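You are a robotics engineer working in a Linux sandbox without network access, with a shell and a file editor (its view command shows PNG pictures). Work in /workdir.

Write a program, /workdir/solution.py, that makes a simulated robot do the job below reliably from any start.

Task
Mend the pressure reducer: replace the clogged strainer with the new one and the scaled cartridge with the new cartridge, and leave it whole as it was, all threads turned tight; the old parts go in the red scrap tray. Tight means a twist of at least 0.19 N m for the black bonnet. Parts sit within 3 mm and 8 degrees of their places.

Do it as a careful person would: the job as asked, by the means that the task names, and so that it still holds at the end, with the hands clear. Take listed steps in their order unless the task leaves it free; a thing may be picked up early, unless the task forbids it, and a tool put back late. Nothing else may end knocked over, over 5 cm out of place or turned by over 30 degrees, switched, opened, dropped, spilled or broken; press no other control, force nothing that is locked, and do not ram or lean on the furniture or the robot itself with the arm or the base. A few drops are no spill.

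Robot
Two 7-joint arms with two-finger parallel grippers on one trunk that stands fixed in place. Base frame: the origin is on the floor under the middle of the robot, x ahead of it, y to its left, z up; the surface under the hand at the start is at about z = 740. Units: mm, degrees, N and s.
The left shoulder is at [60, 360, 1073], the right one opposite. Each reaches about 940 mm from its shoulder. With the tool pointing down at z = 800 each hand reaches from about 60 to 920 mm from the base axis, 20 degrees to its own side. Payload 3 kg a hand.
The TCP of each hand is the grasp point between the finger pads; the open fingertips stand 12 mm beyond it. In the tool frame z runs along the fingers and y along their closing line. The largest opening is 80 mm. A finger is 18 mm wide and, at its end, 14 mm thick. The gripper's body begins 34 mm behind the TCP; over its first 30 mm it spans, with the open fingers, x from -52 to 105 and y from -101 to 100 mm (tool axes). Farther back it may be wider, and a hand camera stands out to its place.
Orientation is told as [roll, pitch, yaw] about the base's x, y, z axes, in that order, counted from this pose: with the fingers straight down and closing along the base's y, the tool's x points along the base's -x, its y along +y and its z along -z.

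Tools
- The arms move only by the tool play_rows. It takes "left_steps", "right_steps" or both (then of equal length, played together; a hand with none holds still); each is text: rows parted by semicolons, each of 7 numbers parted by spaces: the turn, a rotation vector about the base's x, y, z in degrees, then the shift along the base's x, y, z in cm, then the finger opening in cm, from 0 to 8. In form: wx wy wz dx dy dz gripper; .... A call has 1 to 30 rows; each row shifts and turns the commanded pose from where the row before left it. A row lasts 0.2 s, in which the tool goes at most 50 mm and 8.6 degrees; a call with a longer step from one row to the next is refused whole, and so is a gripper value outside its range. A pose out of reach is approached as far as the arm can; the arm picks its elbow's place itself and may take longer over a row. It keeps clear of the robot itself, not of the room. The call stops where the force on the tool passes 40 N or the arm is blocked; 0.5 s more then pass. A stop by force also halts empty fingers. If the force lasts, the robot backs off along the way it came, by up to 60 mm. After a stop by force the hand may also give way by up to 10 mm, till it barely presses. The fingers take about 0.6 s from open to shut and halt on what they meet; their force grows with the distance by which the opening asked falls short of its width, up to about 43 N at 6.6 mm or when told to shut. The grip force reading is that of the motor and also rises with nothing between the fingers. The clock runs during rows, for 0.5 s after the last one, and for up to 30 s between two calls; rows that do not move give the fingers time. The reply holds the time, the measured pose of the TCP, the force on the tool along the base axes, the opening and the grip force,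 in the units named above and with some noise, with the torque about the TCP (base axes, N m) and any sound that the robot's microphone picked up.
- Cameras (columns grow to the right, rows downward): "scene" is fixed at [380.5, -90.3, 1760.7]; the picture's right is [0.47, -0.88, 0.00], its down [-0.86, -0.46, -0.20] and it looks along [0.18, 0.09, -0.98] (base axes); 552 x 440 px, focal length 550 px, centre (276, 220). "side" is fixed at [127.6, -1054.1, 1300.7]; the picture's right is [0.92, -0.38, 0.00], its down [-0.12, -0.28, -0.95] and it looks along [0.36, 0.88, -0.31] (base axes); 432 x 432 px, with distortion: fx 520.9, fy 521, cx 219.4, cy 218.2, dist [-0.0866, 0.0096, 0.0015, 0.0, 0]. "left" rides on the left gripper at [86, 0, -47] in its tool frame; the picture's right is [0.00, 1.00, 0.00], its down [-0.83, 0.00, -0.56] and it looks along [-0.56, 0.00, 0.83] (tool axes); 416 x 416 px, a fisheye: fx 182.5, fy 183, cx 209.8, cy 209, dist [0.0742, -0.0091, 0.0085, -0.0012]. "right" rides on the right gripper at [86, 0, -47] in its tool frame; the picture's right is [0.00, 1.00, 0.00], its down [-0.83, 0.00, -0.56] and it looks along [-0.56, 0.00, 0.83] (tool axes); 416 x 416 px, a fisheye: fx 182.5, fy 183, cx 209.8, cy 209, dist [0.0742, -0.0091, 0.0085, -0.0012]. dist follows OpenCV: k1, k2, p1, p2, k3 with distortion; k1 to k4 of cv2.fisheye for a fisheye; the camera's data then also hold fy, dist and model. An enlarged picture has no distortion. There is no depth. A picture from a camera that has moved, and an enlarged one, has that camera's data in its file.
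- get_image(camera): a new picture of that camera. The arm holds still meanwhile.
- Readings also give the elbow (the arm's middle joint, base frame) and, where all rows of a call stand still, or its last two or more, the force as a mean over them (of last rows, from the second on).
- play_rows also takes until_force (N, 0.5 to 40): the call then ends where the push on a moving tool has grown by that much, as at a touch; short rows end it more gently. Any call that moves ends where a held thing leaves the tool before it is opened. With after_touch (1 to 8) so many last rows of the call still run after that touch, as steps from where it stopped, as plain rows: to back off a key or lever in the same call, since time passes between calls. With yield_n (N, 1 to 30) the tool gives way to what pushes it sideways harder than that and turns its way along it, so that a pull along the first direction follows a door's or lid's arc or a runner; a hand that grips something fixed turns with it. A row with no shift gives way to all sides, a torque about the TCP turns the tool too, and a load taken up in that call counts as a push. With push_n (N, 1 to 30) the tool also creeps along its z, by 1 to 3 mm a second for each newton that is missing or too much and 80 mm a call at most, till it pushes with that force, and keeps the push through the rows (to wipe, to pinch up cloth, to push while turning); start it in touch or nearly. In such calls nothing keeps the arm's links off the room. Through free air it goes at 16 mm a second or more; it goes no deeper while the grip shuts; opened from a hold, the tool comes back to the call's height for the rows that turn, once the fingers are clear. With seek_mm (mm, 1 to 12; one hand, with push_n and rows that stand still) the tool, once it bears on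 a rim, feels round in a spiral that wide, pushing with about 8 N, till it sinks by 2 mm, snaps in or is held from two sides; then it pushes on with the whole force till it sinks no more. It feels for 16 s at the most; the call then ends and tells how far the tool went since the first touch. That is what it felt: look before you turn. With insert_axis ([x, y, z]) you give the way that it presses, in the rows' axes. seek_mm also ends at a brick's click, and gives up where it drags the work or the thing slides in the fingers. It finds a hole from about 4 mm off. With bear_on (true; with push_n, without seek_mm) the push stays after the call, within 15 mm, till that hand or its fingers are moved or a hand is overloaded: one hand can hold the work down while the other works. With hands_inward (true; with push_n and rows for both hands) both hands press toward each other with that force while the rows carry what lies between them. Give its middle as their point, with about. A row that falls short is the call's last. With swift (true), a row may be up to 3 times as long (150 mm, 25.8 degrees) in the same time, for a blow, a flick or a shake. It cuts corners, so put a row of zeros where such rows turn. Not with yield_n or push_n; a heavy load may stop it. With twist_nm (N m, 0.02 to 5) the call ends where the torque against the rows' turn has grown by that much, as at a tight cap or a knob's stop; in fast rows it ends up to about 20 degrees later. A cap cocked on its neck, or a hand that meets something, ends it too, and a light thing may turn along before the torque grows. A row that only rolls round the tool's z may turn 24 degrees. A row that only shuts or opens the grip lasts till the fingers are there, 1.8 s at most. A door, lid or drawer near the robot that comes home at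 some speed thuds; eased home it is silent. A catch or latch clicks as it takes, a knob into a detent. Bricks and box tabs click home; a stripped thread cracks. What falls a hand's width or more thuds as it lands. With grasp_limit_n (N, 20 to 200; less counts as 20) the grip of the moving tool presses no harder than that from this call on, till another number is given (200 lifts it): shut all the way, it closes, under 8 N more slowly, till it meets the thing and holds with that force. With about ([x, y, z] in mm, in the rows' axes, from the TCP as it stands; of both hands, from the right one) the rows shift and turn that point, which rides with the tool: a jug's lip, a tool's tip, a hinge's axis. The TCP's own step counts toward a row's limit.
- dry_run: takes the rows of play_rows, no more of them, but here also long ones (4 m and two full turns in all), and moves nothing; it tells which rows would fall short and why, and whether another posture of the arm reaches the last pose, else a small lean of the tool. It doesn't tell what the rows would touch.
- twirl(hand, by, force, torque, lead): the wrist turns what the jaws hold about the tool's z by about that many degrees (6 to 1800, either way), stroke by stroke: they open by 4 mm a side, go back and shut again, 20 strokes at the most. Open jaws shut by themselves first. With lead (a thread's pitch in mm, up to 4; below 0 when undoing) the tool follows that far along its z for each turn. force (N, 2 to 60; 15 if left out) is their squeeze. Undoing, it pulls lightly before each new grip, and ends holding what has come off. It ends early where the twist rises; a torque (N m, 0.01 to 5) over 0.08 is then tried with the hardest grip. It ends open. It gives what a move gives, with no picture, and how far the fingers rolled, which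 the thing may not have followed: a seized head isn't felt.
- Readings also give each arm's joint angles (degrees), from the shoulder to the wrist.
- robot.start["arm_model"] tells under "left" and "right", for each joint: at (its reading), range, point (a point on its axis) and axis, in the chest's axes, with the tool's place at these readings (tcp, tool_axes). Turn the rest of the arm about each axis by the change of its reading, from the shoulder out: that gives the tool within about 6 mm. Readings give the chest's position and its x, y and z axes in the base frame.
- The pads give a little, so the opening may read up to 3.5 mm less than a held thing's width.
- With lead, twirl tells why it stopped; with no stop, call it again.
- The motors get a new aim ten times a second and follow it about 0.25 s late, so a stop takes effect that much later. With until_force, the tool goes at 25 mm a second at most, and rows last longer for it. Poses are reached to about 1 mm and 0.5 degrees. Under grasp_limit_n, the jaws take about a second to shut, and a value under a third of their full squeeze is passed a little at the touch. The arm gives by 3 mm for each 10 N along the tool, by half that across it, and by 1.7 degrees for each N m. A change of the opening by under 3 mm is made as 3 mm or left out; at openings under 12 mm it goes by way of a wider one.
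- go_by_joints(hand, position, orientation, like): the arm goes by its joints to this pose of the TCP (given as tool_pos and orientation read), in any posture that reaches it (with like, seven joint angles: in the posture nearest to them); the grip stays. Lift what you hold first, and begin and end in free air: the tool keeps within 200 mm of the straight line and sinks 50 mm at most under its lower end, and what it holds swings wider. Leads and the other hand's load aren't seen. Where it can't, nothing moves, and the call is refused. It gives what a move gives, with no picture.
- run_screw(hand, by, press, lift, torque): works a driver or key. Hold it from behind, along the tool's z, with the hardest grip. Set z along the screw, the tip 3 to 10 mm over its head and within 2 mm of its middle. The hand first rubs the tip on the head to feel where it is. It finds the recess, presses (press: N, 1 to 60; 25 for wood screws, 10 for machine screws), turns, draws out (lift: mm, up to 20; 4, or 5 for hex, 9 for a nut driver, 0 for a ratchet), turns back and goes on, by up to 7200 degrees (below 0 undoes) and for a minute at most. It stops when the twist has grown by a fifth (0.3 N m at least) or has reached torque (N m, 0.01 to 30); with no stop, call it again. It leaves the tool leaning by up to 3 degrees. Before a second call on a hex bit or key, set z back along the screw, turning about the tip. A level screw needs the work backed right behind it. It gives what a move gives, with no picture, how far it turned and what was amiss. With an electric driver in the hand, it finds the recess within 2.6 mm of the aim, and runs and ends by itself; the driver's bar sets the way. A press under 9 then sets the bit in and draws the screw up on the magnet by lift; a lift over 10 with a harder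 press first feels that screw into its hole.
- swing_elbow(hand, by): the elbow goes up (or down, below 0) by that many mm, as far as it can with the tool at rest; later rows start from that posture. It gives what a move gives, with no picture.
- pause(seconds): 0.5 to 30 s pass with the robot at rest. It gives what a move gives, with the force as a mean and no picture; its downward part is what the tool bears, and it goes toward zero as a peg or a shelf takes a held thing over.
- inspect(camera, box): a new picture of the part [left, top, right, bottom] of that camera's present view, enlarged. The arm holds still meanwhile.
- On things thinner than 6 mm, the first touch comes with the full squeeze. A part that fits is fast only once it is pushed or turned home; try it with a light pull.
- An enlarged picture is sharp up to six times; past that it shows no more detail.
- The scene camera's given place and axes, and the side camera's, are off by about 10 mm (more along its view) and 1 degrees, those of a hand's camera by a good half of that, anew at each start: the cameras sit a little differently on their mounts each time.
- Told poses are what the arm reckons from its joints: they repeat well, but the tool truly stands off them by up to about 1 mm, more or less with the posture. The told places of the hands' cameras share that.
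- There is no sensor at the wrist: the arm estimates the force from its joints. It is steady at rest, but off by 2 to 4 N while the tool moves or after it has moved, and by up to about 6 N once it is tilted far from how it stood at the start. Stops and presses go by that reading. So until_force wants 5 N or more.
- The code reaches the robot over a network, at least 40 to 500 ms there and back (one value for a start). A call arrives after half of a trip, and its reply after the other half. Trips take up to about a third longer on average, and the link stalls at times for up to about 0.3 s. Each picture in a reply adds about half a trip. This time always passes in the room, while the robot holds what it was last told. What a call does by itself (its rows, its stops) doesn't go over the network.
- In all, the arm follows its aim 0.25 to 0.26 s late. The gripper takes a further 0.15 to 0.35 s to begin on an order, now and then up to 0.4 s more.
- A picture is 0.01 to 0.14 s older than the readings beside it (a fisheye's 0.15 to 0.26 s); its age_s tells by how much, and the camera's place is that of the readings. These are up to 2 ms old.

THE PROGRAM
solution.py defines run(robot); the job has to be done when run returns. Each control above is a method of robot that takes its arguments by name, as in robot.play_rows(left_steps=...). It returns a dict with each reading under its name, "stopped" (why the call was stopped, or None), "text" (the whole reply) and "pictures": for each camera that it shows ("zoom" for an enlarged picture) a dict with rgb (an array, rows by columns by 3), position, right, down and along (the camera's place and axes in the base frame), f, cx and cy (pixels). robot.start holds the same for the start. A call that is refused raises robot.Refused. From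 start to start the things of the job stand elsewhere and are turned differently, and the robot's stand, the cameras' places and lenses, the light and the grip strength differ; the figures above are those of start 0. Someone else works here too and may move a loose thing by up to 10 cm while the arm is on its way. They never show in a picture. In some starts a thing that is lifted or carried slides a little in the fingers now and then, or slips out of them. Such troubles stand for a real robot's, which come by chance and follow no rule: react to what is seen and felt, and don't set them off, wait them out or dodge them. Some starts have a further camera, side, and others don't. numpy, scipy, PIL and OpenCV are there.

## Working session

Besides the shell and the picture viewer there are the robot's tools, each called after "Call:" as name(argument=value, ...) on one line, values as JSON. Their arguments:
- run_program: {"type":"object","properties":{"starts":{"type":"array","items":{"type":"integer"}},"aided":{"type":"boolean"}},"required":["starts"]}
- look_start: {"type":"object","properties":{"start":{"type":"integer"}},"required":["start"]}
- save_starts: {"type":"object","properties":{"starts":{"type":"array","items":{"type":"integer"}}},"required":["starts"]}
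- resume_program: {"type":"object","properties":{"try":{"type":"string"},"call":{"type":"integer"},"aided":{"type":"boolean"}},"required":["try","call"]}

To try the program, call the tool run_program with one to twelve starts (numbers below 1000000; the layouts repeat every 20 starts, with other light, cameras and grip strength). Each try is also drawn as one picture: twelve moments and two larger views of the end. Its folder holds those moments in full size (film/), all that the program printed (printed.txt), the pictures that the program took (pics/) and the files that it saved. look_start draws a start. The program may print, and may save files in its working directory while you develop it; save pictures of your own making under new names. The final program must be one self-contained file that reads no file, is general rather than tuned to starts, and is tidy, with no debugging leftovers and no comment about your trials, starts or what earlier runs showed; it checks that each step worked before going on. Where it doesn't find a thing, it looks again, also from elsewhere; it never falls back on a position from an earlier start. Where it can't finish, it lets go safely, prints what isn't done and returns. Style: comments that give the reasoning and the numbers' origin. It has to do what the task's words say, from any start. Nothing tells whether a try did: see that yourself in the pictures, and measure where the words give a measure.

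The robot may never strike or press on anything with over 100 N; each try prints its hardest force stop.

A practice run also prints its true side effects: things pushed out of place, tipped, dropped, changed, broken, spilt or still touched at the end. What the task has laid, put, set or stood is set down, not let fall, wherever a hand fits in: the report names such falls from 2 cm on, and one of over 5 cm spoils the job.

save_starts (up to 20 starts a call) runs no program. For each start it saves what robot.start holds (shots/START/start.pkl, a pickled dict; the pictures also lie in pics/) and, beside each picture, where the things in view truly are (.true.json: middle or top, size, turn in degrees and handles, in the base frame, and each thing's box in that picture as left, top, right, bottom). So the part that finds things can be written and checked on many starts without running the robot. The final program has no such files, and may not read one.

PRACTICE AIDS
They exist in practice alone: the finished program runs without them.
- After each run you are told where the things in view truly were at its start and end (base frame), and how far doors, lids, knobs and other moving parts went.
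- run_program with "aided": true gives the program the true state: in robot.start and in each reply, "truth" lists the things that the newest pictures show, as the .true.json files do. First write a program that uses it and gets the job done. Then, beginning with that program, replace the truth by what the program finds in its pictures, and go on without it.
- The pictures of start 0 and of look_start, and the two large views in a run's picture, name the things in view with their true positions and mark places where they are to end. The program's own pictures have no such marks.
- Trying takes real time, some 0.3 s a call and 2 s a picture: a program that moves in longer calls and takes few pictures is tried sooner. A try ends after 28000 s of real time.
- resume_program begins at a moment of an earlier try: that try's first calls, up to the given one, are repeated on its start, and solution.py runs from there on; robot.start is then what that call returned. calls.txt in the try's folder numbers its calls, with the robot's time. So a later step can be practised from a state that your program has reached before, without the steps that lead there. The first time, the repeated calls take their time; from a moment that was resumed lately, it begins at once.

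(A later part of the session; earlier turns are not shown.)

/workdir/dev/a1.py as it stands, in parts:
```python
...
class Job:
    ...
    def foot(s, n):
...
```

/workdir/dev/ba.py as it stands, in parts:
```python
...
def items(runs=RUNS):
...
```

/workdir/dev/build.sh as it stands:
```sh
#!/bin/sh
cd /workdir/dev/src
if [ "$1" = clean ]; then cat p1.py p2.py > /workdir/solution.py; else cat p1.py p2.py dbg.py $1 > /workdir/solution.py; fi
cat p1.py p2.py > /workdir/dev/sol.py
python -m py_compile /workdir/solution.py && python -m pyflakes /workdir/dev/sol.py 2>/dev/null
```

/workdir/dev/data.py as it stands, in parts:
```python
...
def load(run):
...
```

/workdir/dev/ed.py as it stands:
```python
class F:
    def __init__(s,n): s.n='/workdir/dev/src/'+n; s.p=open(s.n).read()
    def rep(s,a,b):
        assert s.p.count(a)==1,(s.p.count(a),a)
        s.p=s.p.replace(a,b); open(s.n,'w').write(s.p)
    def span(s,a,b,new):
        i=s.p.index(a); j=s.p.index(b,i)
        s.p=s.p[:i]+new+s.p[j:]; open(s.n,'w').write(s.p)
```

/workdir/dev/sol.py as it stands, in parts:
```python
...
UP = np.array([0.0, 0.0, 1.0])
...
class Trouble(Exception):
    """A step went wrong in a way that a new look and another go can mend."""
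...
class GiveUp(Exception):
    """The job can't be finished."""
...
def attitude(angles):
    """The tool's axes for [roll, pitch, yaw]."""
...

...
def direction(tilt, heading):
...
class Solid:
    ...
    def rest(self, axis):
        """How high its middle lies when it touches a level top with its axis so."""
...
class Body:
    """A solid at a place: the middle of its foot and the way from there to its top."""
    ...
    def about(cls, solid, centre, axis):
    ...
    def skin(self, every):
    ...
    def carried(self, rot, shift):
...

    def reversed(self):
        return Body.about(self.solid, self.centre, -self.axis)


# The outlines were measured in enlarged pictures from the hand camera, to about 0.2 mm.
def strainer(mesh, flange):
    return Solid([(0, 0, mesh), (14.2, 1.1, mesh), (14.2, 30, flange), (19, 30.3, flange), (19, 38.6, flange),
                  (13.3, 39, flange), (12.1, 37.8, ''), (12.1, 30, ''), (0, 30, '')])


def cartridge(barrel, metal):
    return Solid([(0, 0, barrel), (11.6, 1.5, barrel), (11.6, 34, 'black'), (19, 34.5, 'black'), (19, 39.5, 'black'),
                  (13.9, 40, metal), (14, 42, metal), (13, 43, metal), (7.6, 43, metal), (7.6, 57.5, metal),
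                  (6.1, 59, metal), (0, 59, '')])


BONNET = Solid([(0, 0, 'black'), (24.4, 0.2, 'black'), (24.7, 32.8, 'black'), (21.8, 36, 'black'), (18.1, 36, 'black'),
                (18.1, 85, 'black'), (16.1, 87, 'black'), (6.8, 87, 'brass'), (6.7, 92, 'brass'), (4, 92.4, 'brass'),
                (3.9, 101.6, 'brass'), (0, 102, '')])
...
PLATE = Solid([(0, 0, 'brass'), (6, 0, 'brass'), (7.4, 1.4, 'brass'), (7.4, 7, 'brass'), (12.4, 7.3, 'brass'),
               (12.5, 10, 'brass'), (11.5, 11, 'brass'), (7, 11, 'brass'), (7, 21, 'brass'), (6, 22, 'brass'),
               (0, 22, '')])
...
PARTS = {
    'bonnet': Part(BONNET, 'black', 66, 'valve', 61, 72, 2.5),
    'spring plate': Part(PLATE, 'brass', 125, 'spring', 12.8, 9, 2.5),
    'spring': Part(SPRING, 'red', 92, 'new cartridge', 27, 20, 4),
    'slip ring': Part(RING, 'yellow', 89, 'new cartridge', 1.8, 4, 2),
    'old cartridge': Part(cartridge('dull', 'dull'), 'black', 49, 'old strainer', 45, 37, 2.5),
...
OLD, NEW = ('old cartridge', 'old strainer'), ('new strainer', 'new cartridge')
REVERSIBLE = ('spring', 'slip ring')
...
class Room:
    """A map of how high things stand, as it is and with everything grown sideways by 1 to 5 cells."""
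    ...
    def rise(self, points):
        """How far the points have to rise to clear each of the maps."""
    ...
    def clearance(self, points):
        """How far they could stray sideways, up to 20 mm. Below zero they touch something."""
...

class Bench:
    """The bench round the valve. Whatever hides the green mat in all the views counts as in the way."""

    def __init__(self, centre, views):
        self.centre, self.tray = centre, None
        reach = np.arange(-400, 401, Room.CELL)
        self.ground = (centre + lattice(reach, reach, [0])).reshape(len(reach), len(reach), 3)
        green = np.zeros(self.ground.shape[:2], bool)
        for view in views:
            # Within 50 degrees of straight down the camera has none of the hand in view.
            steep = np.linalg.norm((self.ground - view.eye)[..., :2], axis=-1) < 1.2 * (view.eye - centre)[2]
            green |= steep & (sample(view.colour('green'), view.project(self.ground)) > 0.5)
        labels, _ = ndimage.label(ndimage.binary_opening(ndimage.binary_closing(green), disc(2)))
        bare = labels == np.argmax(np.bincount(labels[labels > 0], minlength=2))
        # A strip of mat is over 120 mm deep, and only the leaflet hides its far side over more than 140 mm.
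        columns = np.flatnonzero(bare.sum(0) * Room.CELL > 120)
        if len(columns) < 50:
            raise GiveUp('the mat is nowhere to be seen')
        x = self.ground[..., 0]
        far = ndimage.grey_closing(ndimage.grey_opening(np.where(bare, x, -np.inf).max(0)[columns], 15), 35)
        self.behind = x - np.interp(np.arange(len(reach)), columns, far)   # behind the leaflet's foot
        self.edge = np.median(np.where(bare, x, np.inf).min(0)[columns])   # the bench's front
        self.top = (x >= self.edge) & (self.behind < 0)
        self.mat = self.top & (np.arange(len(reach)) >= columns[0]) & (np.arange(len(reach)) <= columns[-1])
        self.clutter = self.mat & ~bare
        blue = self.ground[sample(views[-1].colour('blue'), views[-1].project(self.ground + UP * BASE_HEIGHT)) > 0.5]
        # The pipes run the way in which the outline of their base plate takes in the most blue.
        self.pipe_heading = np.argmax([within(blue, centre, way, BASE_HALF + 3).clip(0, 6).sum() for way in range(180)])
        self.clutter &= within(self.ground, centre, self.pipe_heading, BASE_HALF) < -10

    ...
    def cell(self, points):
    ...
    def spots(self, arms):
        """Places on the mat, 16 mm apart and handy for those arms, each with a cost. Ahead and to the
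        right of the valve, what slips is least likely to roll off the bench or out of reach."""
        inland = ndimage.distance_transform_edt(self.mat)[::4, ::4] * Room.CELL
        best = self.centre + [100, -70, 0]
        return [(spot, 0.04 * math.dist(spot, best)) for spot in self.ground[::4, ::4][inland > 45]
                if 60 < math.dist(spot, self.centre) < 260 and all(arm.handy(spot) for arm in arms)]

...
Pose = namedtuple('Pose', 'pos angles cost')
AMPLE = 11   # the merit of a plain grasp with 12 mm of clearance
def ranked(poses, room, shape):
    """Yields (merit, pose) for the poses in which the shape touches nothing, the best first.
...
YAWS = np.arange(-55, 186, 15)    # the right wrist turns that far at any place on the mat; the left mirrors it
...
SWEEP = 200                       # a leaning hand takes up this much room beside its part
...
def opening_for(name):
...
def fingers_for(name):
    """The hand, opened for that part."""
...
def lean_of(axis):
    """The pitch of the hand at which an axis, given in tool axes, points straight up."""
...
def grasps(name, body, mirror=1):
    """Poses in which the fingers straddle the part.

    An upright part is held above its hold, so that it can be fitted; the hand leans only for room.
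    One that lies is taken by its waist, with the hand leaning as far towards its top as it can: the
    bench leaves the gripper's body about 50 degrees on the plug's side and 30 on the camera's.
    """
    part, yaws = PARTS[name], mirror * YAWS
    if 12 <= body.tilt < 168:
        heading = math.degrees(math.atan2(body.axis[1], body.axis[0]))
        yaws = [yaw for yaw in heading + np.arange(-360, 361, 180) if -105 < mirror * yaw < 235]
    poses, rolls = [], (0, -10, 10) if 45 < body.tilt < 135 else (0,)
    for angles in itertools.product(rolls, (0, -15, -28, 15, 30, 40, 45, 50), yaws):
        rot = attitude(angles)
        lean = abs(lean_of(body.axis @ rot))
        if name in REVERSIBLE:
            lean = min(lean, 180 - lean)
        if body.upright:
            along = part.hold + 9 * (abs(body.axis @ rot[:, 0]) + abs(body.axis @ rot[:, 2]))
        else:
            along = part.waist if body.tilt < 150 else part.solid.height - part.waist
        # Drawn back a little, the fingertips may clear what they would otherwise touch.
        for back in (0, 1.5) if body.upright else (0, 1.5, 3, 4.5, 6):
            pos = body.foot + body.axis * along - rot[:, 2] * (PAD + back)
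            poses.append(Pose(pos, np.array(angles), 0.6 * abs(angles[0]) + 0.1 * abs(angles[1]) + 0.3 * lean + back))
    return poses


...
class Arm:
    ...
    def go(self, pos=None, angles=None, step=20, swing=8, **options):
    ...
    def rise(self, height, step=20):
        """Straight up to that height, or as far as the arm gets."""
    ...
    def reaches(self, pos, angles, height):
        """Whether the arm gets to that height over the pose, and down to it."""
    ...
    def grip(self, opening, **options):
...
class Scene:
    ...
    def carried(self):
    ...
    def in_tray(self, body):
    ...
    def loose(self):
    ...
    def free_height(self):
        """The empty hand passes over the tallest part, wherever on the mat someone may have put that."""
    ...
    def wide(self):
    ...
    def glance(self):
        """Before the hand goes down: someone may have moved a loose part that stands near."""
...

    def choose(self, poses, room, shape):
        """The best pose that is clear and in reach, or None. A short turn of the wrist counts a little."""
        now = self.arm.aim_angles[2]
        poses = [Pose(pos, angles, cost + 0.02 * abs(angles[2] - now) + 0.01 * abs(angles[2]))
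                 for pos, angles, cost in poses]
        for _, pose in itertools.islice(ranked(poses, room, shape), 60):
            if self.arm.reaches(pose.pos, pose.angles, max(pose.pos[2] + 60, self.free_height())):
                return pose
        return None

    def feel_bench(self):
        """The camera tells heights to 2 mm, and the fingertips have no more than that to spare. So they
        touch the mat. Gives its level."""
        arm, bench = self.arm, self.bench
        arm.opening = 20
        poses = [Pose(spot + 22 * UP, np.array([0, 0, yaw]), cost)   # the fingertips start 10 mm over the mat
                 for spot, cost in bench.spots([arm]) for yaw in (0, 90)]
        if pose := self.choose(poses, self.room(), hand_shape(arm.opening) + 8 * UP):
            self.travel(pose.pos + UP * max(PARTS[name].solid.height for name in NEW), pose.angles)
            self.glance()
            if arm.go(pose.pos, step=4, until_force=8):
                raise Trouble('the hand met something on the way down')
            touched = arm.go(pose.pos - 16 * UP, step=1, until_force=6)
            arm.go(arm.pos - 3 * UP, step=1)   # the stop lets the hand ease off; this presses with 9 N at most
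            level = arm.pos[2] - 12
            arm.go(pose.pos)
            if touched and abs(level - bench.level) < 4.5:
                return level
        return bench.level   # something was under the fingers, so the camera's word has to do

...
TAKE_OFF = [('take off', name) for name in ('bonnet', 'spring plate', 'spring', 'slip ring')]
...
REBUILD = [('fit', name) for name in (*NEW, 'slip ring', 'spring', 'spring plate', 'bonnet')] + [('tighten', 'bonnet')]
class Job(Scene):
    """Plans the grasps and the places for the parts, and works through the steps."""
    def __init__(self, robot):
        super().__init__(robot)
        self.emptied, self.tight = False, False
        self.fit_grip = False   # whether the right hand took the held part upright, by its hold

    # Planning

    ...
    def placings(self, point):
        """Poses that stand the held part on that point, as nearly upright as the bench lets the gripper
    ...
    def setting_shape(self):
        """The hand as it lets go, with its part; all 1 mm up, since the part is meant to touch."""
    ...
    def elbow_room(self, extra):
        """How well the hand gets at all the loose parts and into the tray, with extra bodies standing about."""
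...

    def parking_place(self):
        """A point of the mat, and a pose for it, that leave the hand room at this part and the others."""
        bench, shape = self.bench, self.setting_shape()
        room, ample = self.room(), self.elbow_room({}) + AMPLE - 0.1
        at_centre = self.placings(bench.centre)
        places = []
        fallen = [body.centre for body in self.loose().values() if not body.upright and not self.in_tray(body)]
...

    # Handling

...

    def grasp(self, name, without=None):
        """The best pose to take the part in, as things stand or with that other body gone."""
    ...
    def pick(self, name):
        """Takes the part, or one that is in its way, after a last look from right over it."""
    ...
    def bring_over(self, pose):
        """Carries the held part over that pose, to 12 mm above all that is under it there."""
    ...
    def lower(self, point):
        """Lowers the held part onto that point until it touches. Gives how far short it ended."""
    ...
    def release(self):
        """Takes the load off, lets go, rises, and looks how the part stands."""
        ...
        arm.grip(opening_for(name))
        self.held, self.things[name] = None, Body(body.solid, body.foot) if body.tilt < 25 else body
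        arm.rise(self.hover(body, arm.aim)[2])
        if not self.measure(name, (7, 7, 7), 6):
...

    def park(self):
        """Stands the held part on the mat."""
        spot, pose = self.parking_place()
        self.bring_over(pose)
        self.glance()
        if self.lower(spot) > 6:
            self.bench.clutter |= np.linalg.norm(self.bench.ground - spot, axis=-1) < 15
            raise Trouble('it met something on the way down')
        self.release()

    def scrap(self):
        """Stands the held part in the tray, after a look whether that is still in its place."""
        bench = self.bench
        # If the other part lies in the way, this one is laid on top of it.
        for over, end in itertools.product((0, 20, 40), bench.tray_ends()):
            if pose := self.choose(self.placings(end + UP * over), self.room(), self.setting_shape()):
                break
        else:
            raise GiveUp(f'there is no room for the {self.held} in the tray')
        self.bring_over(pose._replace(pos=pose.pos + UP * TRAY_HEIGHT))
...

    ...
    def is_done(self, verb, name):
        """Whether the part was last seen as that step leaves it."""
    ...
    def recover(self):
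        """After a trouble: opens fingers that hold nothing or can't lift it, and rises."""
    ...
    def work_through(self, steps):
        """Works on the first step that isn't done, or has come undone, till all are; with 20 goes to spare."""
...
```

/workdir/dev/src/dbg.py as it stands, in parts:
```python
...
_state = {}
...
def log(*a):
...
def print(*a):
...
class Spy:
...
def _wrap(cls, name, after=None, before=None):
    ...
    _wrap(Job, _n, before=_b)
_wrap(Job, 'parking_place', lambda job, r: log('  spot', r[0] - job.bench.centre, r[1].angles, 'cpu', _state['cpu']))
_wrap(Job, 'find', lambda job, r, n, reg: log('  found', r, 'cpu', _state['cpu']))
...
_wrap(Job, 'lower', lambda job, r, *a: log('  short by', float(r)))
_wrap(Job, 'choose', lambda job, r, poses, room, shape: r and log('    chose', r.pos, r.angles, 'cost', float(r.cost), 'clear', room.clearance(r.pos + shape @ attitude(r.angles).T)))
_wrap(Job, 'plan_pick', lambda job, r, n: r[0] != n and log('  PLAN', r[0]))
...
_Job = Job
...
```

```bash
cd /workdir/dev; cp src/p1.py p1_v7.py; cp src/p2.py p2_v8.py; python - <<'E'
from ed import F
f=F('p1.py')
f.rep('''    def reversed(self):
        return Body.about(self.solid, self.centre, -self.axis)
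''','''    def reversed(self):
        return Body.about(self.solid, self.centre, -self.axis)

    def toppled(self):
        """How it lies once it has fallen the way it leans. From 45 degrees on, where it is past its
        tipping point, it goes whichever way lowers its middle, and it turns on its rims without sliding."""
        heading = math.degrees(math.atan2(self.axis[1], self.axis[0]))
        heights = np.array([self.solid.rest(direction(tilt, heading)) for tilt in range(181)])
        start = round(self.tilt)
        end = max(start, 45)
        for step in (1, -1):
            while 0 <= end + step <= 180 and heights[end + step] < heights[end]:
                end += step
        shift = direction(90, heading) * math.radians(heights[:end].sum() - heights[:start].sum())
        return Body.about(self.solid, self.centre + shift + UP * (heights[end] - heights[start]), direction(end, heading))
''')
f=F('p2.py')
f.rep('''    One that lies is taken by its waist, with the hand leaning as far towards its top as it can: the
    bench leaves the gripper's body about 50 degrees on the plug's side and 30 on the camera's.
    """''','''    One that lies is taken by its waist, with the hand leaning as far towards its top as it can. The
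    bench leaves the gripper's body about 50 degrees on the plug's side and 25 on the camera's, so
    what is more than that can't be made up for when the part is set down, and counts double.
    """''')
f.rep('''        lean = abs(lean_of(body.axis @ rot))
        if name in REVERSIBLE:
            lean = min(lean, 180 - lean)
''','''        lean = lean_of(body.axis @ rot)
        if name in REVERSIBLE:
            lean = (lean + 90) % 180 - 90
        cost = 0.6 * abs(angles[0]) + 0.1 * abs(angles[1]) + 0.3 * (abs(lean) + max(0, lean - 50, -lean - 25))
''')
f.rep('''            poses.append(Pose(pos, np.array(angles), 0.6 * abs(angles[0]) + 0.1 * abs(angles[1]) + 0.3 * lean + back))
''','''            poses.append(Pose(pos, np.array(angles), cost + back))
''')
f.span('''    def choose(self, poses, room, shape):''','''    def feel_bench(self):''','''    def choose(self, poses, room, shape, pitches=()):
        """The best pose that is clear and in reach, at those other pitches too, or None.
        A short turn of the wrist counts a little."""
        now = self.arm.aim_angles[2]
        poses = [Pose(pos, angles, cost + 0.02 * abs(angles[2] - now) + 0.01 * abs(angles[2]))
                 for pos, angles, cost in poses]
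        for _, pose in itertools.islice(ranked(poses, room, shape), 60):
            (roll, pitch, yaw), height = pose.angles, max(pose.pos[2] + 60, self.free_height())
            if all(self.arm.reaches(pose.pos, [roll, each, yaw], height) for each in (pitch, *pitches)):
                return pose
        return None

''')
f.rep('''        self.fit_grip = False   # whether the right hand took the held part upright, by its hold
''','''        self.fit_grip = False   # whether the right hand took the held part upright, by its hold
        self.spurned = []       # points of the mat where a part was set down and didn't stand
''')
f.span('''    def parking_place(self):''','''    # Handling''','''    def demands(self):
        """Yields what a parking place should allow for, as the hand's points and its further pitches.

        A part that is left leaning by over 15 degrees may fall back. The next grasp then leans the
        other way, so there should be room for that as well; if there is none, letting go has to do.
        """
        shape, fingers = self.setting_shape(), fingers_for(self.held)
        first = self.placings(self.bench.centre)[len(YAWS) // 2]
        body = self.in_hand.carried(attitude(first.angles), first.pos)
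        if body.tilt > 15:
            alike = [pose for pose in grasps(self.held, body.toppled(), self.arm.mirror)
                     if abs(pose.angles[2] - first.angles[2]) < 45]
            bare = Room(self.bench.centre, np.zeros((1, 1), np.float32))
            for _, again in itertools.islice(ranked(alike, bare, fingers), 1):
                points = (again.pos - first.pos + fingers @ attitude(again.angles).T) @ attitude(first.angles)
                yield np.vstack([shape, points]), [again.angles[1]]
        yield shape, []

    def parking_place(self, shape, pitches):
        """A point of the mat, and a pose for it, that leave the hand room at this part and the others; or None."""
        bench, solid = self.bench, self.in_hand.solid
        room, ample = self.room(), self.elbow_room({}) + AMPLE - 0.1
        at_centre = self.placings(bench.centre)
        places = []
        fallen = [body.centre for body in self.loose().values() if not body.upright and not self.in_tray(body)]
        for spot, cost in bench.spots([self.arm, self.right]):
            cost += sum(0.2 * max(0, SWEEP - math.dist(spot, centre)) for centre in fallen)
            cost += 5 * sum(math.dist(spot, other) < 40 for other in self.spurned)
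            poses = [Pose(pos + spot - bench.centre, angles, cost) for pos, angles, _ in at_centre]
            if room.clearance(Body(solid, spot + UP).skin(61)) > 8:
                places += [(merit, spot) for merit, _ in itertools.islice(ranked(poses, room, shape), 1)]
        rated = []
        for _, spot in sorted(places, key=lambda place: -place[0])[:100]:
            left = self.elbow_room({self.held: Body(solid, spot)})
            rated.append((left, spot))
            if left >= ample and (pose := self.choose(self.placings(spot), room, shape, pitches)):
                return spot, pose
        for _, spot in sorted(rated, key=lambda place: -place[0])[:10]:
            if pose := self.choose(self.placings(spot), room, shape, pitches):
                return spot, pose
        return None

''')
f.rep('''Body(body.solid, body.foot) if body.tilt < 25 else body
''','''Body(body.solid, body.foot) if body.tilt < 25 else body.toppled()
''')
f.span('''    def park(self):''','''    def scrap(self):''','''    def park(self):
        """Stands the held part on the mat."""
        name = self.held
        for demand in self.demands():
            if place := self.parking_place(*demand):
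                break
        else:
            raise Trouble(f'there is no room for the {name} on the mat')
        spot, pose = place
        self.bring_over(pose)
        self.glance()
        if self.lower(spot) > 6:
            self.bench.clutter |= np.linalg.norm(self.bench.ground - spot, axis=-1) < 15
            raise Trouble('it met something on the way down')
        self.release()
        if not self.is_done('take off', name):
            self.spurned.append(spot)

''')
E
sed -i "s/_wrap(Job, 'parking_place', lambda job, r: log('  spot', r\[0\] - job.bench.centre, r\[1\].angles, 'cpu', _state\['cpu'\]))/_wrap(Job, 'parking_place', lambda job, r, shape, p: log('  spot', *((r[0] - job.bench.centre, r[1].angles) if r else ('NONE',)), 'then', p, 'cpu', _state['cpu']))/; s/_wrap(Job, 'choose', lambda job, r, poses, room, shape:/_wrap(Job, 'choose', lambda job, r, poses, room, shape, *a:/" src/dbg.py; grep -n "parking_place\|'choose'" src/dbg.py; ./build.sh clean; awk 'length>120' sol.py; cat > g5.py <<'E'
from sol import *
np.set_printoptions(suppress=True,precision=1)
for n,p in PARTS.items():
    out=[]
    for t in (20,31,60,100,130,170):
        ax=direction(t,30); b=Body.about(p.solid,UP*p.solid.rest(ax),ax); q=b.toppled()
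        out.append('%d->%d (%.0f)'%(t,q.tilt,(q.centre-b.centre)@direction(90,30)))
    print(n,out)
E
python g5.py
```

```text
75:_wrap(Job, 'parking_place', lambda job, r, shape, p: log('  spot', *((r[0] - job.bench.centre, r[1].angles) if r else ('NONE',)), 'then', p, 'cpu', _state['cpu']))
80:_wrap(Job, 'choose', lambda job, r, poses, room, shape, *a: r and log('    chose', r.pos, r.angles, 'cost', float(r.cost), 'clear', room.clearance(r.pos + shape @ attitude(r.angles).T)))
        return Body.about(self.solid, self.centre + shift + UP * (heights[end] - heights[start]), direction(end, heading))
bonnet ['20->97 (60)', '31->97 (49)', '60->97 (22)', '100->97 (-1)', '130->97 (-17)', '170->97 (-48)']
spring plate ['20->50 (6)', '31->50 (4)', '60->50 (-2)', '100->117 (3)', '130->117 (-3)', '170->180 (2)']
spring ['20->90 (24)', '31->90 (20)', '60->90 (9)', '100->90 (-2)', '130->90 (-12)', '170->180 (4)']
slip ring ['20->0 (-2)', '31->0 (-4)', '60->0 (-12)', '100->90 (-3)', '130->180 (10)', '170->180 (1)']
old cartridge ['20->78 (26)', '31->78 (21)', '60->78 (7)', '100->78 (-7)', '130->122 (-3)', '170->180 (5)']
old strainer ['20->81 (23)', '31->81 (19)', '60->81 (7)', '100->81 (-6)', '130->81 (-19)', '170->180 (4)']
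new strainer ['20->81 (23)', '31->81 (19)', '60->81 (7)', '100->81 (-6)', '130->81 (-19)', '170->180 (4)']
new cartridge ['20->78 (26)', '31->78 (21)', '60->78 (7)', '100->78 (-7)', '130->122 (-3)', '170->180 (5)']
```

```bash
cd /workdir/dev; python - <<'E'
from ed import F
f=F('p1.py')
f.rep('''        shift = direction(90, heading) * math.radians(heights[:end].sum() - heights[:start].sum())
        return Body.about(self.solid, self.centre + shift + UP * (heights[end] - heights[start]), direction(end, heading))
''','''        ahead, up = math.radians(heights[:end].sum() - heights[:start].sum()), heights[end] - heights[start]
        return Body.about(self.solid, self.centre + direction(90, heading) * ahead + UP * up, direction(end, heading))
''')
E
cat > src/x6.py <<'E'

def run(robot):
    job = Job(Spy(robot))
    job.right.mount = np.array([1.8, -6.37, -2.62, 0.32, 0.3, -0.01]); job.left.mount = np.array([1.61, -2.01, -6.08, 0.36, 0.08, -0.22])
    centre = np.array([484.9, 64.8, 740.4])
    job.right.grip(80)
    def find_valve():
        job.arm.rise(1040); job.arm.go(angles=[0, 0, 0]); job.wide(); return centre
    job.find_valve = find_valve; job.feel_bench = lambda: centre[2]
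    def survey():
        _Job.survey(job)
        job.things['bonnet'] = Body(BONNET, [580.9, -31.2, 740.4])
        job.bench.clutter &= job.bench.ground[..., 1] > 300
        del job.things['spring plate']; job.lost['spring plate'] = Body(PLATE, [520, -83, 740.4])
    job.survey = survey
    try:
        job.survey(); job.work_through(TAKE_OFF[:2])
    except Exception:
        log(traceback.format_exc())
E
./build.sh x6.py; awk 'length>120' sol.py
```

```text
(no output)
```

Call:
resume_program(try="042_start2369", call=145, aided=true)

```text
start 2369: the program ran to its end; ended at 414 s after 87 calls; force stops 0; side effects: none; picture: runs/045_start2369/film.png
truly, at the start (base frame, mm): new strainer middle [586.0, 120.0, 759.0], turned -27.0 degrees; new cartridge middle [369.0, -102.0, 769.0], turned 83.0 degrees; black bonnet middle [485.0, 65.0, 857.0], turned -90.0 degrees; scrap top [482.0, 239.0, 744.0], turned -97.0 degrees; pressure reducer leaflet middle [759.0, 46.0, 873.0], turned -95.0 degrees; bright copper tee middle [397.0, 386.0, 749.0], turned 175.0 degrees; red-handled ball valve middle [454.0, 449.0, 765.0], turned -84.0 degrees; red scrap tray middle [482.0, 239.0, 754.0], turned -97.0 degrees; long cut tube middle [542.0, 360.0, 754.0], turned 0.0 degrees; long cut tube middle [590.0, 360.0, 754.0], turned 0.0 degrees; bright end cap middle [402.0, 495.0, 747.0], turned 90.0 degrees
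truly, at the end (base frame, mm): new strainer middle [586.0, 120.0, 759.0], turned -27.0 degrees; new cartridge middle [369.0, -102.0, 769.0], turned 83.0 degrees; yellow slip ring middle [485.0, 65.0, 833.0], turned -90.0 degrees; red valve spring middle [485.0, 65.0, 852.0], turned -90.0 degrees; brass spring plate middle [380.0, 226.0, 751.0], turned -130.0 degrees; black bonnet middle [582.0, -30.0, 791.0], turned -145.0 degrees; clogged strainer middle [485.0, 65.0, 803.0], turned -90.0 degrees; scaled cartridge middle [485.0, 65.0, 818.0], turned -90.0 degrees; scrap top [482.0, 239.0, 744.0], turned -97.0 degrees; red scrap tray middle [482.0, 239.0, 754.0], turned -97.0 degrees; bright copper tee middle [397.0, 386.0, 749.0], turned 175.0 degrees; long cut tube middle [542.0, 360.0, 754.0], turned 0.0 degrees; red-handled ball valve middle [454.0, 449.0, 765.0], turned -84.0 degrees; long cut tube middle [590.0, 360.0, 754.0], turned 0.0 degrees; bright end cap middle [402.0, 495.0, 747.0], turned 90.0 degrees; long cut tube middle [638.0, 360.0, 754.0], turned 0.0 degrees
```

```bash
cd /workdir; cut -c1-170 runs/045*/log.txt | tail -60
```

```text
 281.9   find_tray None r [ 571.6   63.9 1040.1] [ 0.1  0.1 -0.1] 79.8
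 281.9   tray [483.1 238.2 740.4] 173.14 [482.0, 239.0, 744.0] 173.0
 281.9 FIND NEW STRAINER r [ 571.6   63.9 1040.1] [ 0.1  0.1 -0.1] 79.8
 281.9     idn #8 new strainer sc 0.63 foot [586.4 118.7 739.9] tilt 0.5 shift [-2.7 -2.  -0.5] err [ 0.2 -1.2  0.4] 0
 281.9   confirm r [ 571.6   63.9 1040.1] [ 0.1  0.1 -0.1] 79.8
 291.2     idn #9 new strainer sc 0.67 foot [585.9 119.2 740.1] tilt 0.2 shift [-0.3  0.5  0.2] err [-0.1 -0.8  0.6] 0
 291.2   found True cpu 7.94
 291.2 FIND NEW CARTRIDGE r [586.5 118.5 872.8] [ 0.1  0.1 -0.1] 79.8
 291.2     idn #11 new cartridge sc 0.17 foot [491.8  95.6 745.8] tilt 3.2 shift [  6.  -15.8  -0.7] err [121.9 199.    6.2] 0
 291.2     idn #12 new cartridge sc 0.12 foot [492.9 120.8 748.4] tilt 21.1 hd -124 shift [ 2.1 -0.9  0. ] err [118.  213.9   6.9] 0
 291.2     idn #13 new cartridge sc 0.21 foot [ 653.9 -143.1  748.7] tilt 50.2 hd 134 shift [1.3 0.5 0.3] err [269.2 -24.7  -1.4] 0
 306.4     idn #15 new cartridge sc 0.72 foot [ 368.2 -102.   740.2] tilt 0.1 shift [-0.7  1.1 -0.2] err [-0.8 -0.1  0.7] 0
 306.4   confirm r [525.4  64.8 930.6] [ 0.1  0.  -0.2] 79.8
 316.5     idn #16 new cartridge sc 0.75 foot [ 369.1 -102.2  739.6] tilt 0.2 shift [ 1.  -0.1 -0.6] err [ 0.2 -0.2  0.1] 0
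 316.5   found True cpu 14.24
 316.5 SURVEY [484.9  64.8 740.4] mount [1.8, -6.37, -2.62, 0.32, 0.3, -0.01] [1.61, -2.01, -6.08, 0.36, 0.08, -0.22] pipes 89
 316.5 FIND SPRING PLATE r [ 368.4 -102.4  869.3] [0.1 0.1 0.4] 79.8
 316.5     idn #18 spring plate sc 0.62 foot [510.8 -82.1 756.9] tilt 116.7 hd -7 shift [ 0.5 -0.3  0.6] err [-2.5 -1.3  1. ] 117
 316.5   confirm r [ 368.4 -102.4  869.3] [0.1 0.1 0.4] 79.8
 324.9     idn #19 spring plate sc 0.61 foot [512.5 -81.4 756.7] tilt 116.7 hd -9 shift [ 1.7  0.4 -0.3] err [-0.8 -0.9  0.7] 117
 324.9   found True cpu 6.37
 324.9 PICK SPRING PLATE r [520.9 -83.6 867.2] [0.  0.1 0.4] 79.8
 324.9     chose [520.4 -82.6 755.6] [  0.    0.  171.3] cost 60.13 clear 8
 337.0     fit #21 spring plate sc 0.58 foot [512.6 -81.2 755.6] tilt 117.0 hd -8 shift [ 0.1  0.3 -1.1] err [-0.7 -0.6 -0.4] 117
 343.5   park spring plate r [520.7 -82.5 754.8] [  0.1   0.1 171.8] 23.6
 343.5     chose [395.2 225.2 756.2] [  0.  45. 185.] cost 2.11 clear 4
 343.5   spot [-96. 160.   0.] [  0.  45. 185.] then [np.float64(-15.0)] cpu 0.53
 360.0   lower spring plate r [395.4 225.  768.4] [  0.   45.2 185. ] 23.6
 360.0     fit #23 spring plate sc 0.67 foot [388.1 224.  763.5] tilt 72.9 hd 4 shift [-0.9 -0.6  0.2] err [-1.4 -0.1 -0.3] 73
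 363.9     fit #24 spring plate sc 0.65 foot [388.8 225.2 750.1] tilt 73.1 hd 5 shift [ 0.2 -0.  -0.1] err [-0.7 -0.9  0.3] 73
 363.9   short by -0.05
 363.9   release spring plate r [395.9 226.2 755. ] [  0.   45.2 185. ] 23.6
 367.9     fit #25 spring plate sc 0.0 foot [403.9 221.5 756.2] tilt 117.7 hd 6 shift [ 4.9 -4.4 -0.1] err [33.6 -3.6  0. ] 0
 367.9   UNWIND [  26.4   55.1   47.4  103.8 -105.5   65.8  -53.3]
 374.8 FIND SPRING PLATE r [ 399.8 -480.2 1149.7] [ 0.2  0.1 -0.1] 37.5
 374.8     idn #27 spring plate sc 0.34 foot [506.1  82.1 890.5] tilt 125.1 hd 177 shift [12.2 17.8  3.8] err [ 117.1 -143.4  133.2] 0
 374.8     idn #28 spring plate sc 0.07 foot [653.7  72.  752.5] tilt 93.1 hd -138 shift [ 8.7  3.8 -0.6] err [ 265.6 -161.4    0.9] 0
 374.8   confirm r [ 399.8 -480.2 1149.7] [ 0.2  0.1 -0.1] 37.5
 384.0     idn #29 spring plate sc 0.04 foot [484.   66.  867.3] tilt 32.7 hd 174 shift [-18.9 -16.   -7.6] err [  98.1 -159.4  125.5] 0
 389.3     idn #30 spring plate sc 0.0 foot [505.5  81.2 885.7] tilt 125.9 hd 178 shift [-0.5 -1.  -4.9] err [ 116.6 -144.5  128.3] 0
 394.6     idn #31 spring plate sc 0.12 foot [486.2  52.5 884.5] tilt 116.6 hd 77 shift [ -8.7 -20.5  -4.6] err [ 108.4 -163.9  128.5] 0
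 400.8     idn #32 spring plate sc 0.28 foot [509.5  71.2 876. ] tilt 27.2 hd -16 shift [ 17.2 -12.8   1.6] err [ 134.3 -156.2  134.8] 0
 409.0     idn #34 spring plate sc 0.76 foot [379.4 225.7 740.1] tilt 0.3 shift [-1.5  0.9 -0.3] err [-0.6 -0.3  0.1] 0
 409.0   confirm r [448.9 227.5 930.2] [ 0.1 -0.4 -0.1] 37.5
 414.0     idn #35 spring plate sc 0.66 foot [379.6 225.5 740. ] tilt 0.3 shift [ 0.2 -0.2 -0.1] err [-0.4 -0.5  0. ] 0
 414.0   found True cpu 19.2
```

```bash
cd /workdir/dev; cat > g6.py <<'E'
import sys,pickle
from sol import *
np.set_printoptions(suppress=True,precision=1)
b=pickle.load(open('/workdir/runs/043_start2369/bench.pkl','rb'))
c=b['centre']; H=(b['heights']-c[2]).astype(np.float32)
im=cv2.applyColorMap(np.clip(H*2.5,0,255).astype(np.uint8),cv2.COLORMAP_JET)
im[b['bare']&(H<1)]=(0,120,0)
cv2.imwrite('/tmp/a.png',cv2.resize(im[::-1,::-1],None,fx=4,fy=4,interpolation=0))
E
python g6.py
```

```text
(no output)
```

View /tmp/a.png

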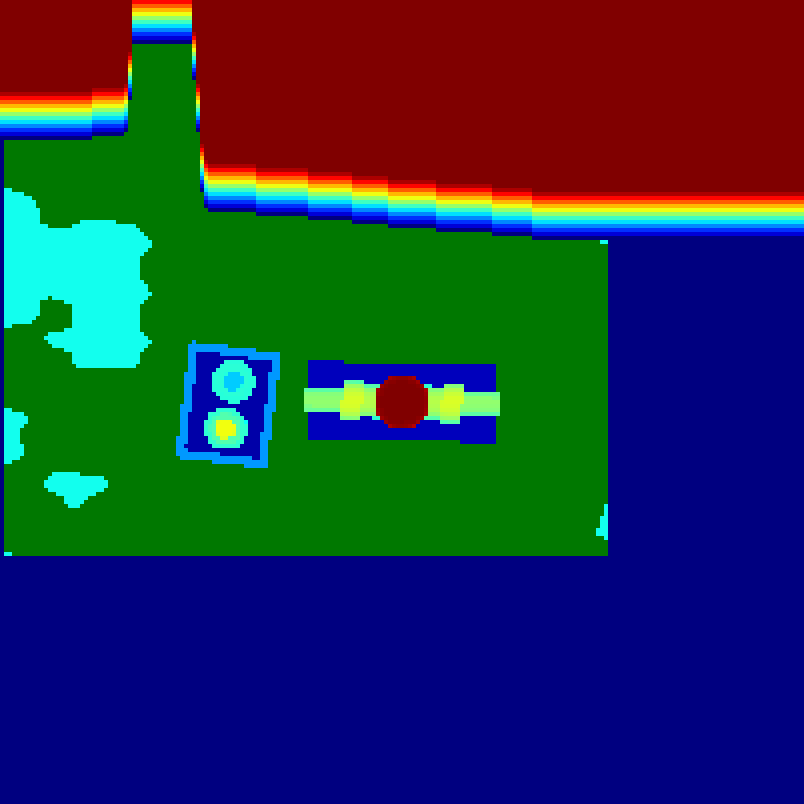

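```bash
cd /workdir/dev; python - <<'E'
from ed import F
f=F('p2.py')
f.rep('''        self.clutter = self.mat & ~bare
''','''        self.inland = ndimage.distance_transform_edt(self.mat) * Room.CELL
        self.clutter = self.mat & ~bare
''')
f.rep('''        inland = ndimage.distance_transform_edt(self.mat)[::4, ::4] * Room.CELL
        best = self.centre + [100, -70, 0]
        return [(spot, 0.04 * math.dist(spot, best)) for spot in self.ground[::4, ::4][inland > 45]
''','''        best = self.centre + [100, -70, 0]
        return [(spot, 0.04 * math.dist(spot, best)) for spot in self.ground[::4, ::4][self.inland[::4, ::4] > MARGIN]
''')
f.rep('''class Bench:
''','''MARGIN = 45   # parts are kept this far from the mat's edges: two radii of the widest


class Bench:
''')
f.span('''    def demands(self):''','''    # Handling''','''    def left_at(self, pose):
        """The held part, let go in that pose. If it leans by over 15 degrees it may fall back."""
        body = self.in_hand.carried(attitude(pose.angles), pose.pos)
        return body.toppled() if body.tilt > 15 else body

    def demands(self):
        """Yields what a parking place should allow for, as the hand's points and its further pitches.

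        A part that falls back is taken again with the hand leaning the other way, so there should be
        room for that as well. Where there is none, room for letting go has to do.
        """
        shape, fingers = self.setting_shape(), fingers_for(self.held)
        first = self.placings(self.bench.centre)[len(YAWS) // 2]
        if (body := self.left_at(first)).tilt > 15:
            alike = [pose for pose in grasps(self.held, body, self.arm.mirror)
                     if abs(pose.angles[2] - first.angles[2]) < 45]
            bare = Room(self.bench.centre, np.zeros((1, 1), np.float32))
            for _, again in itertools.islice(ranked(alike, bare, fingers), 1):
                points = (again.pos - first.pos + fingers @ attitude(again.angles).T) @ attitude(first.angles)
                yield np.vstack([shape, points]), [again.angles[1]]
        yield shape, []

    def parking_place(self, shape, pitches):
        """A point of the mat, and a pose for it, that leave the hand room at this part and the others; or None."""
        bench, solid = self.bench, self.in_hand.solid
        room, ample = self.room(), self.elbow_room({}) + AMPLE - 0.1
        ways = [(pose.pos - bench.centre, pose.angles, self.left_at(pose).centre - bench.centre)
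                for pose in self.placings(bench.centre)]
        fallen = [body.centre for body in self.loose().values() if not body.upright and not self.in_tray(body)]
        places, rated = [], []
        for spot, cost in bench.spots([self.arm, self.right]):
            cost += sum(0.2 * max(0, SWEEP - math.dist(spot, centre)) for centre in fallen)
            cost += 5 * sum(math.dist(spot, other) < 40 for other in self.spurned)
            poses = [Pose(spot + pos, angles, cost) for pos, angles, end in ways
                     if bench.inland[bench.cell(spot + end)] > MARGIN - 10]
            if room.clearance(Body(solid, spot + UP).skin(61)) > 8:
                places += [(merit, spot, poses) for merit, _ in itertools.islice(ranked(poses, room, shape), 1)]
        for _, spot, poses in sorted(places, key=lambda place: -place[0])[:100]:
            left = self.elbow_room({self.held: Body(solid, spot)})
            rated.append((left, spot, poses))
            if left >= ample and (pose := self.choose(poses, room, shape, pitches)):
                return spot, pose
        for _, spot, poses in sorted(rated, key=lambda place: -place[0])[:10]:
            if pose := self.choose(poses, room, shape, pitches):
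                return spot, pose
        return None

''')
E
cat > src/x7.py <<'E'

# topples each part on purpose at a random place and heading, and lets the program stand it up
def topple(job, name, rng):
    global grasps
    g, arm = grasps, job.arm
    _state['tag'] = 'topple'
    body = job.things[name]
    if name in OLD: return
    grasps = lambda *a: [p for p in g(*a) if p.angles[1] == -28]
    try:
        if not job.grasp(name): return log('NO TOPPLE', name)
        job.pick(name)
    finally: grasps = g
    room, shape = job.room(), job.setting_shape()
    spots = [s for s, _ in job.bench.spots([arm]) if job.bench.inland[job.bench.cell(s)] > 75]
    for _ in range(3000):
        spot = spots[rng.integers(len(spots))]; ang = np.array([0, rng.choice([15, 25, 40]), rng.uniform(-55, 185)])
        rot = attitude(ang); b = job.in_hand.carried(rot, 0)
        pos = spot + [-b.foot[0], -b.foot[1], b.solid.rest(b.axis) - b.centre[2] + 1.5]
        t = job.in_hand.carried(rot, pos).toppled()
        if room.clearance(pos + shape @ rot.T) >= 4 and room.clearance(t.skin(61) + UP) >= 8 and job.bench.inland[job.bench.cell(t.centre)] > 60 and arm.reaches(pos, ang, pos[2] + 100): break
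    else: return log('NO PLACE', name)
    job.bring_over(Pose(pos, ang, 0)); arm.go(pos, step=3, until_force=6)
    b = job.carried(); arm.grip(opening_for(name)); job.held = None; job.lost[name] = b
    arm.rise(pos[2] + 70)
    log('SLIP! toppled', name, spot - job.bench.centre, ang)
_work = _Job.work_through
def work_through(job, steps):
    if steps is not REBUILD: return _work(job, steps)
    rng = np.random.default_rng(int(job.bench.centre[0] * 10) + SEED)
    for name in rng.permutation(['bonnet', 'spring plate', 'spring plate', 'spring', 'new cartridge', 'new strainer']):
        name = str(name)
        try: topple(job, name, rng)
        except Trouble as t: log('TROUBLE', t); job.recover()
        _state['goes'] = 0
        _work(job, [('take off', name)])
        log('STOOD', name, 'goes', _state['goes'])
    raise GiveUp('test over')
_Job.work_through = work_through
_wrap(_Job, 'plan_pick', before=lambda job, n: _state.update(goes=_state.get('goes', 0) + 1))
SEED = 0
E
./build.sh x7.py; awk 'length>120' sol.py
```

```text
(no output)
```

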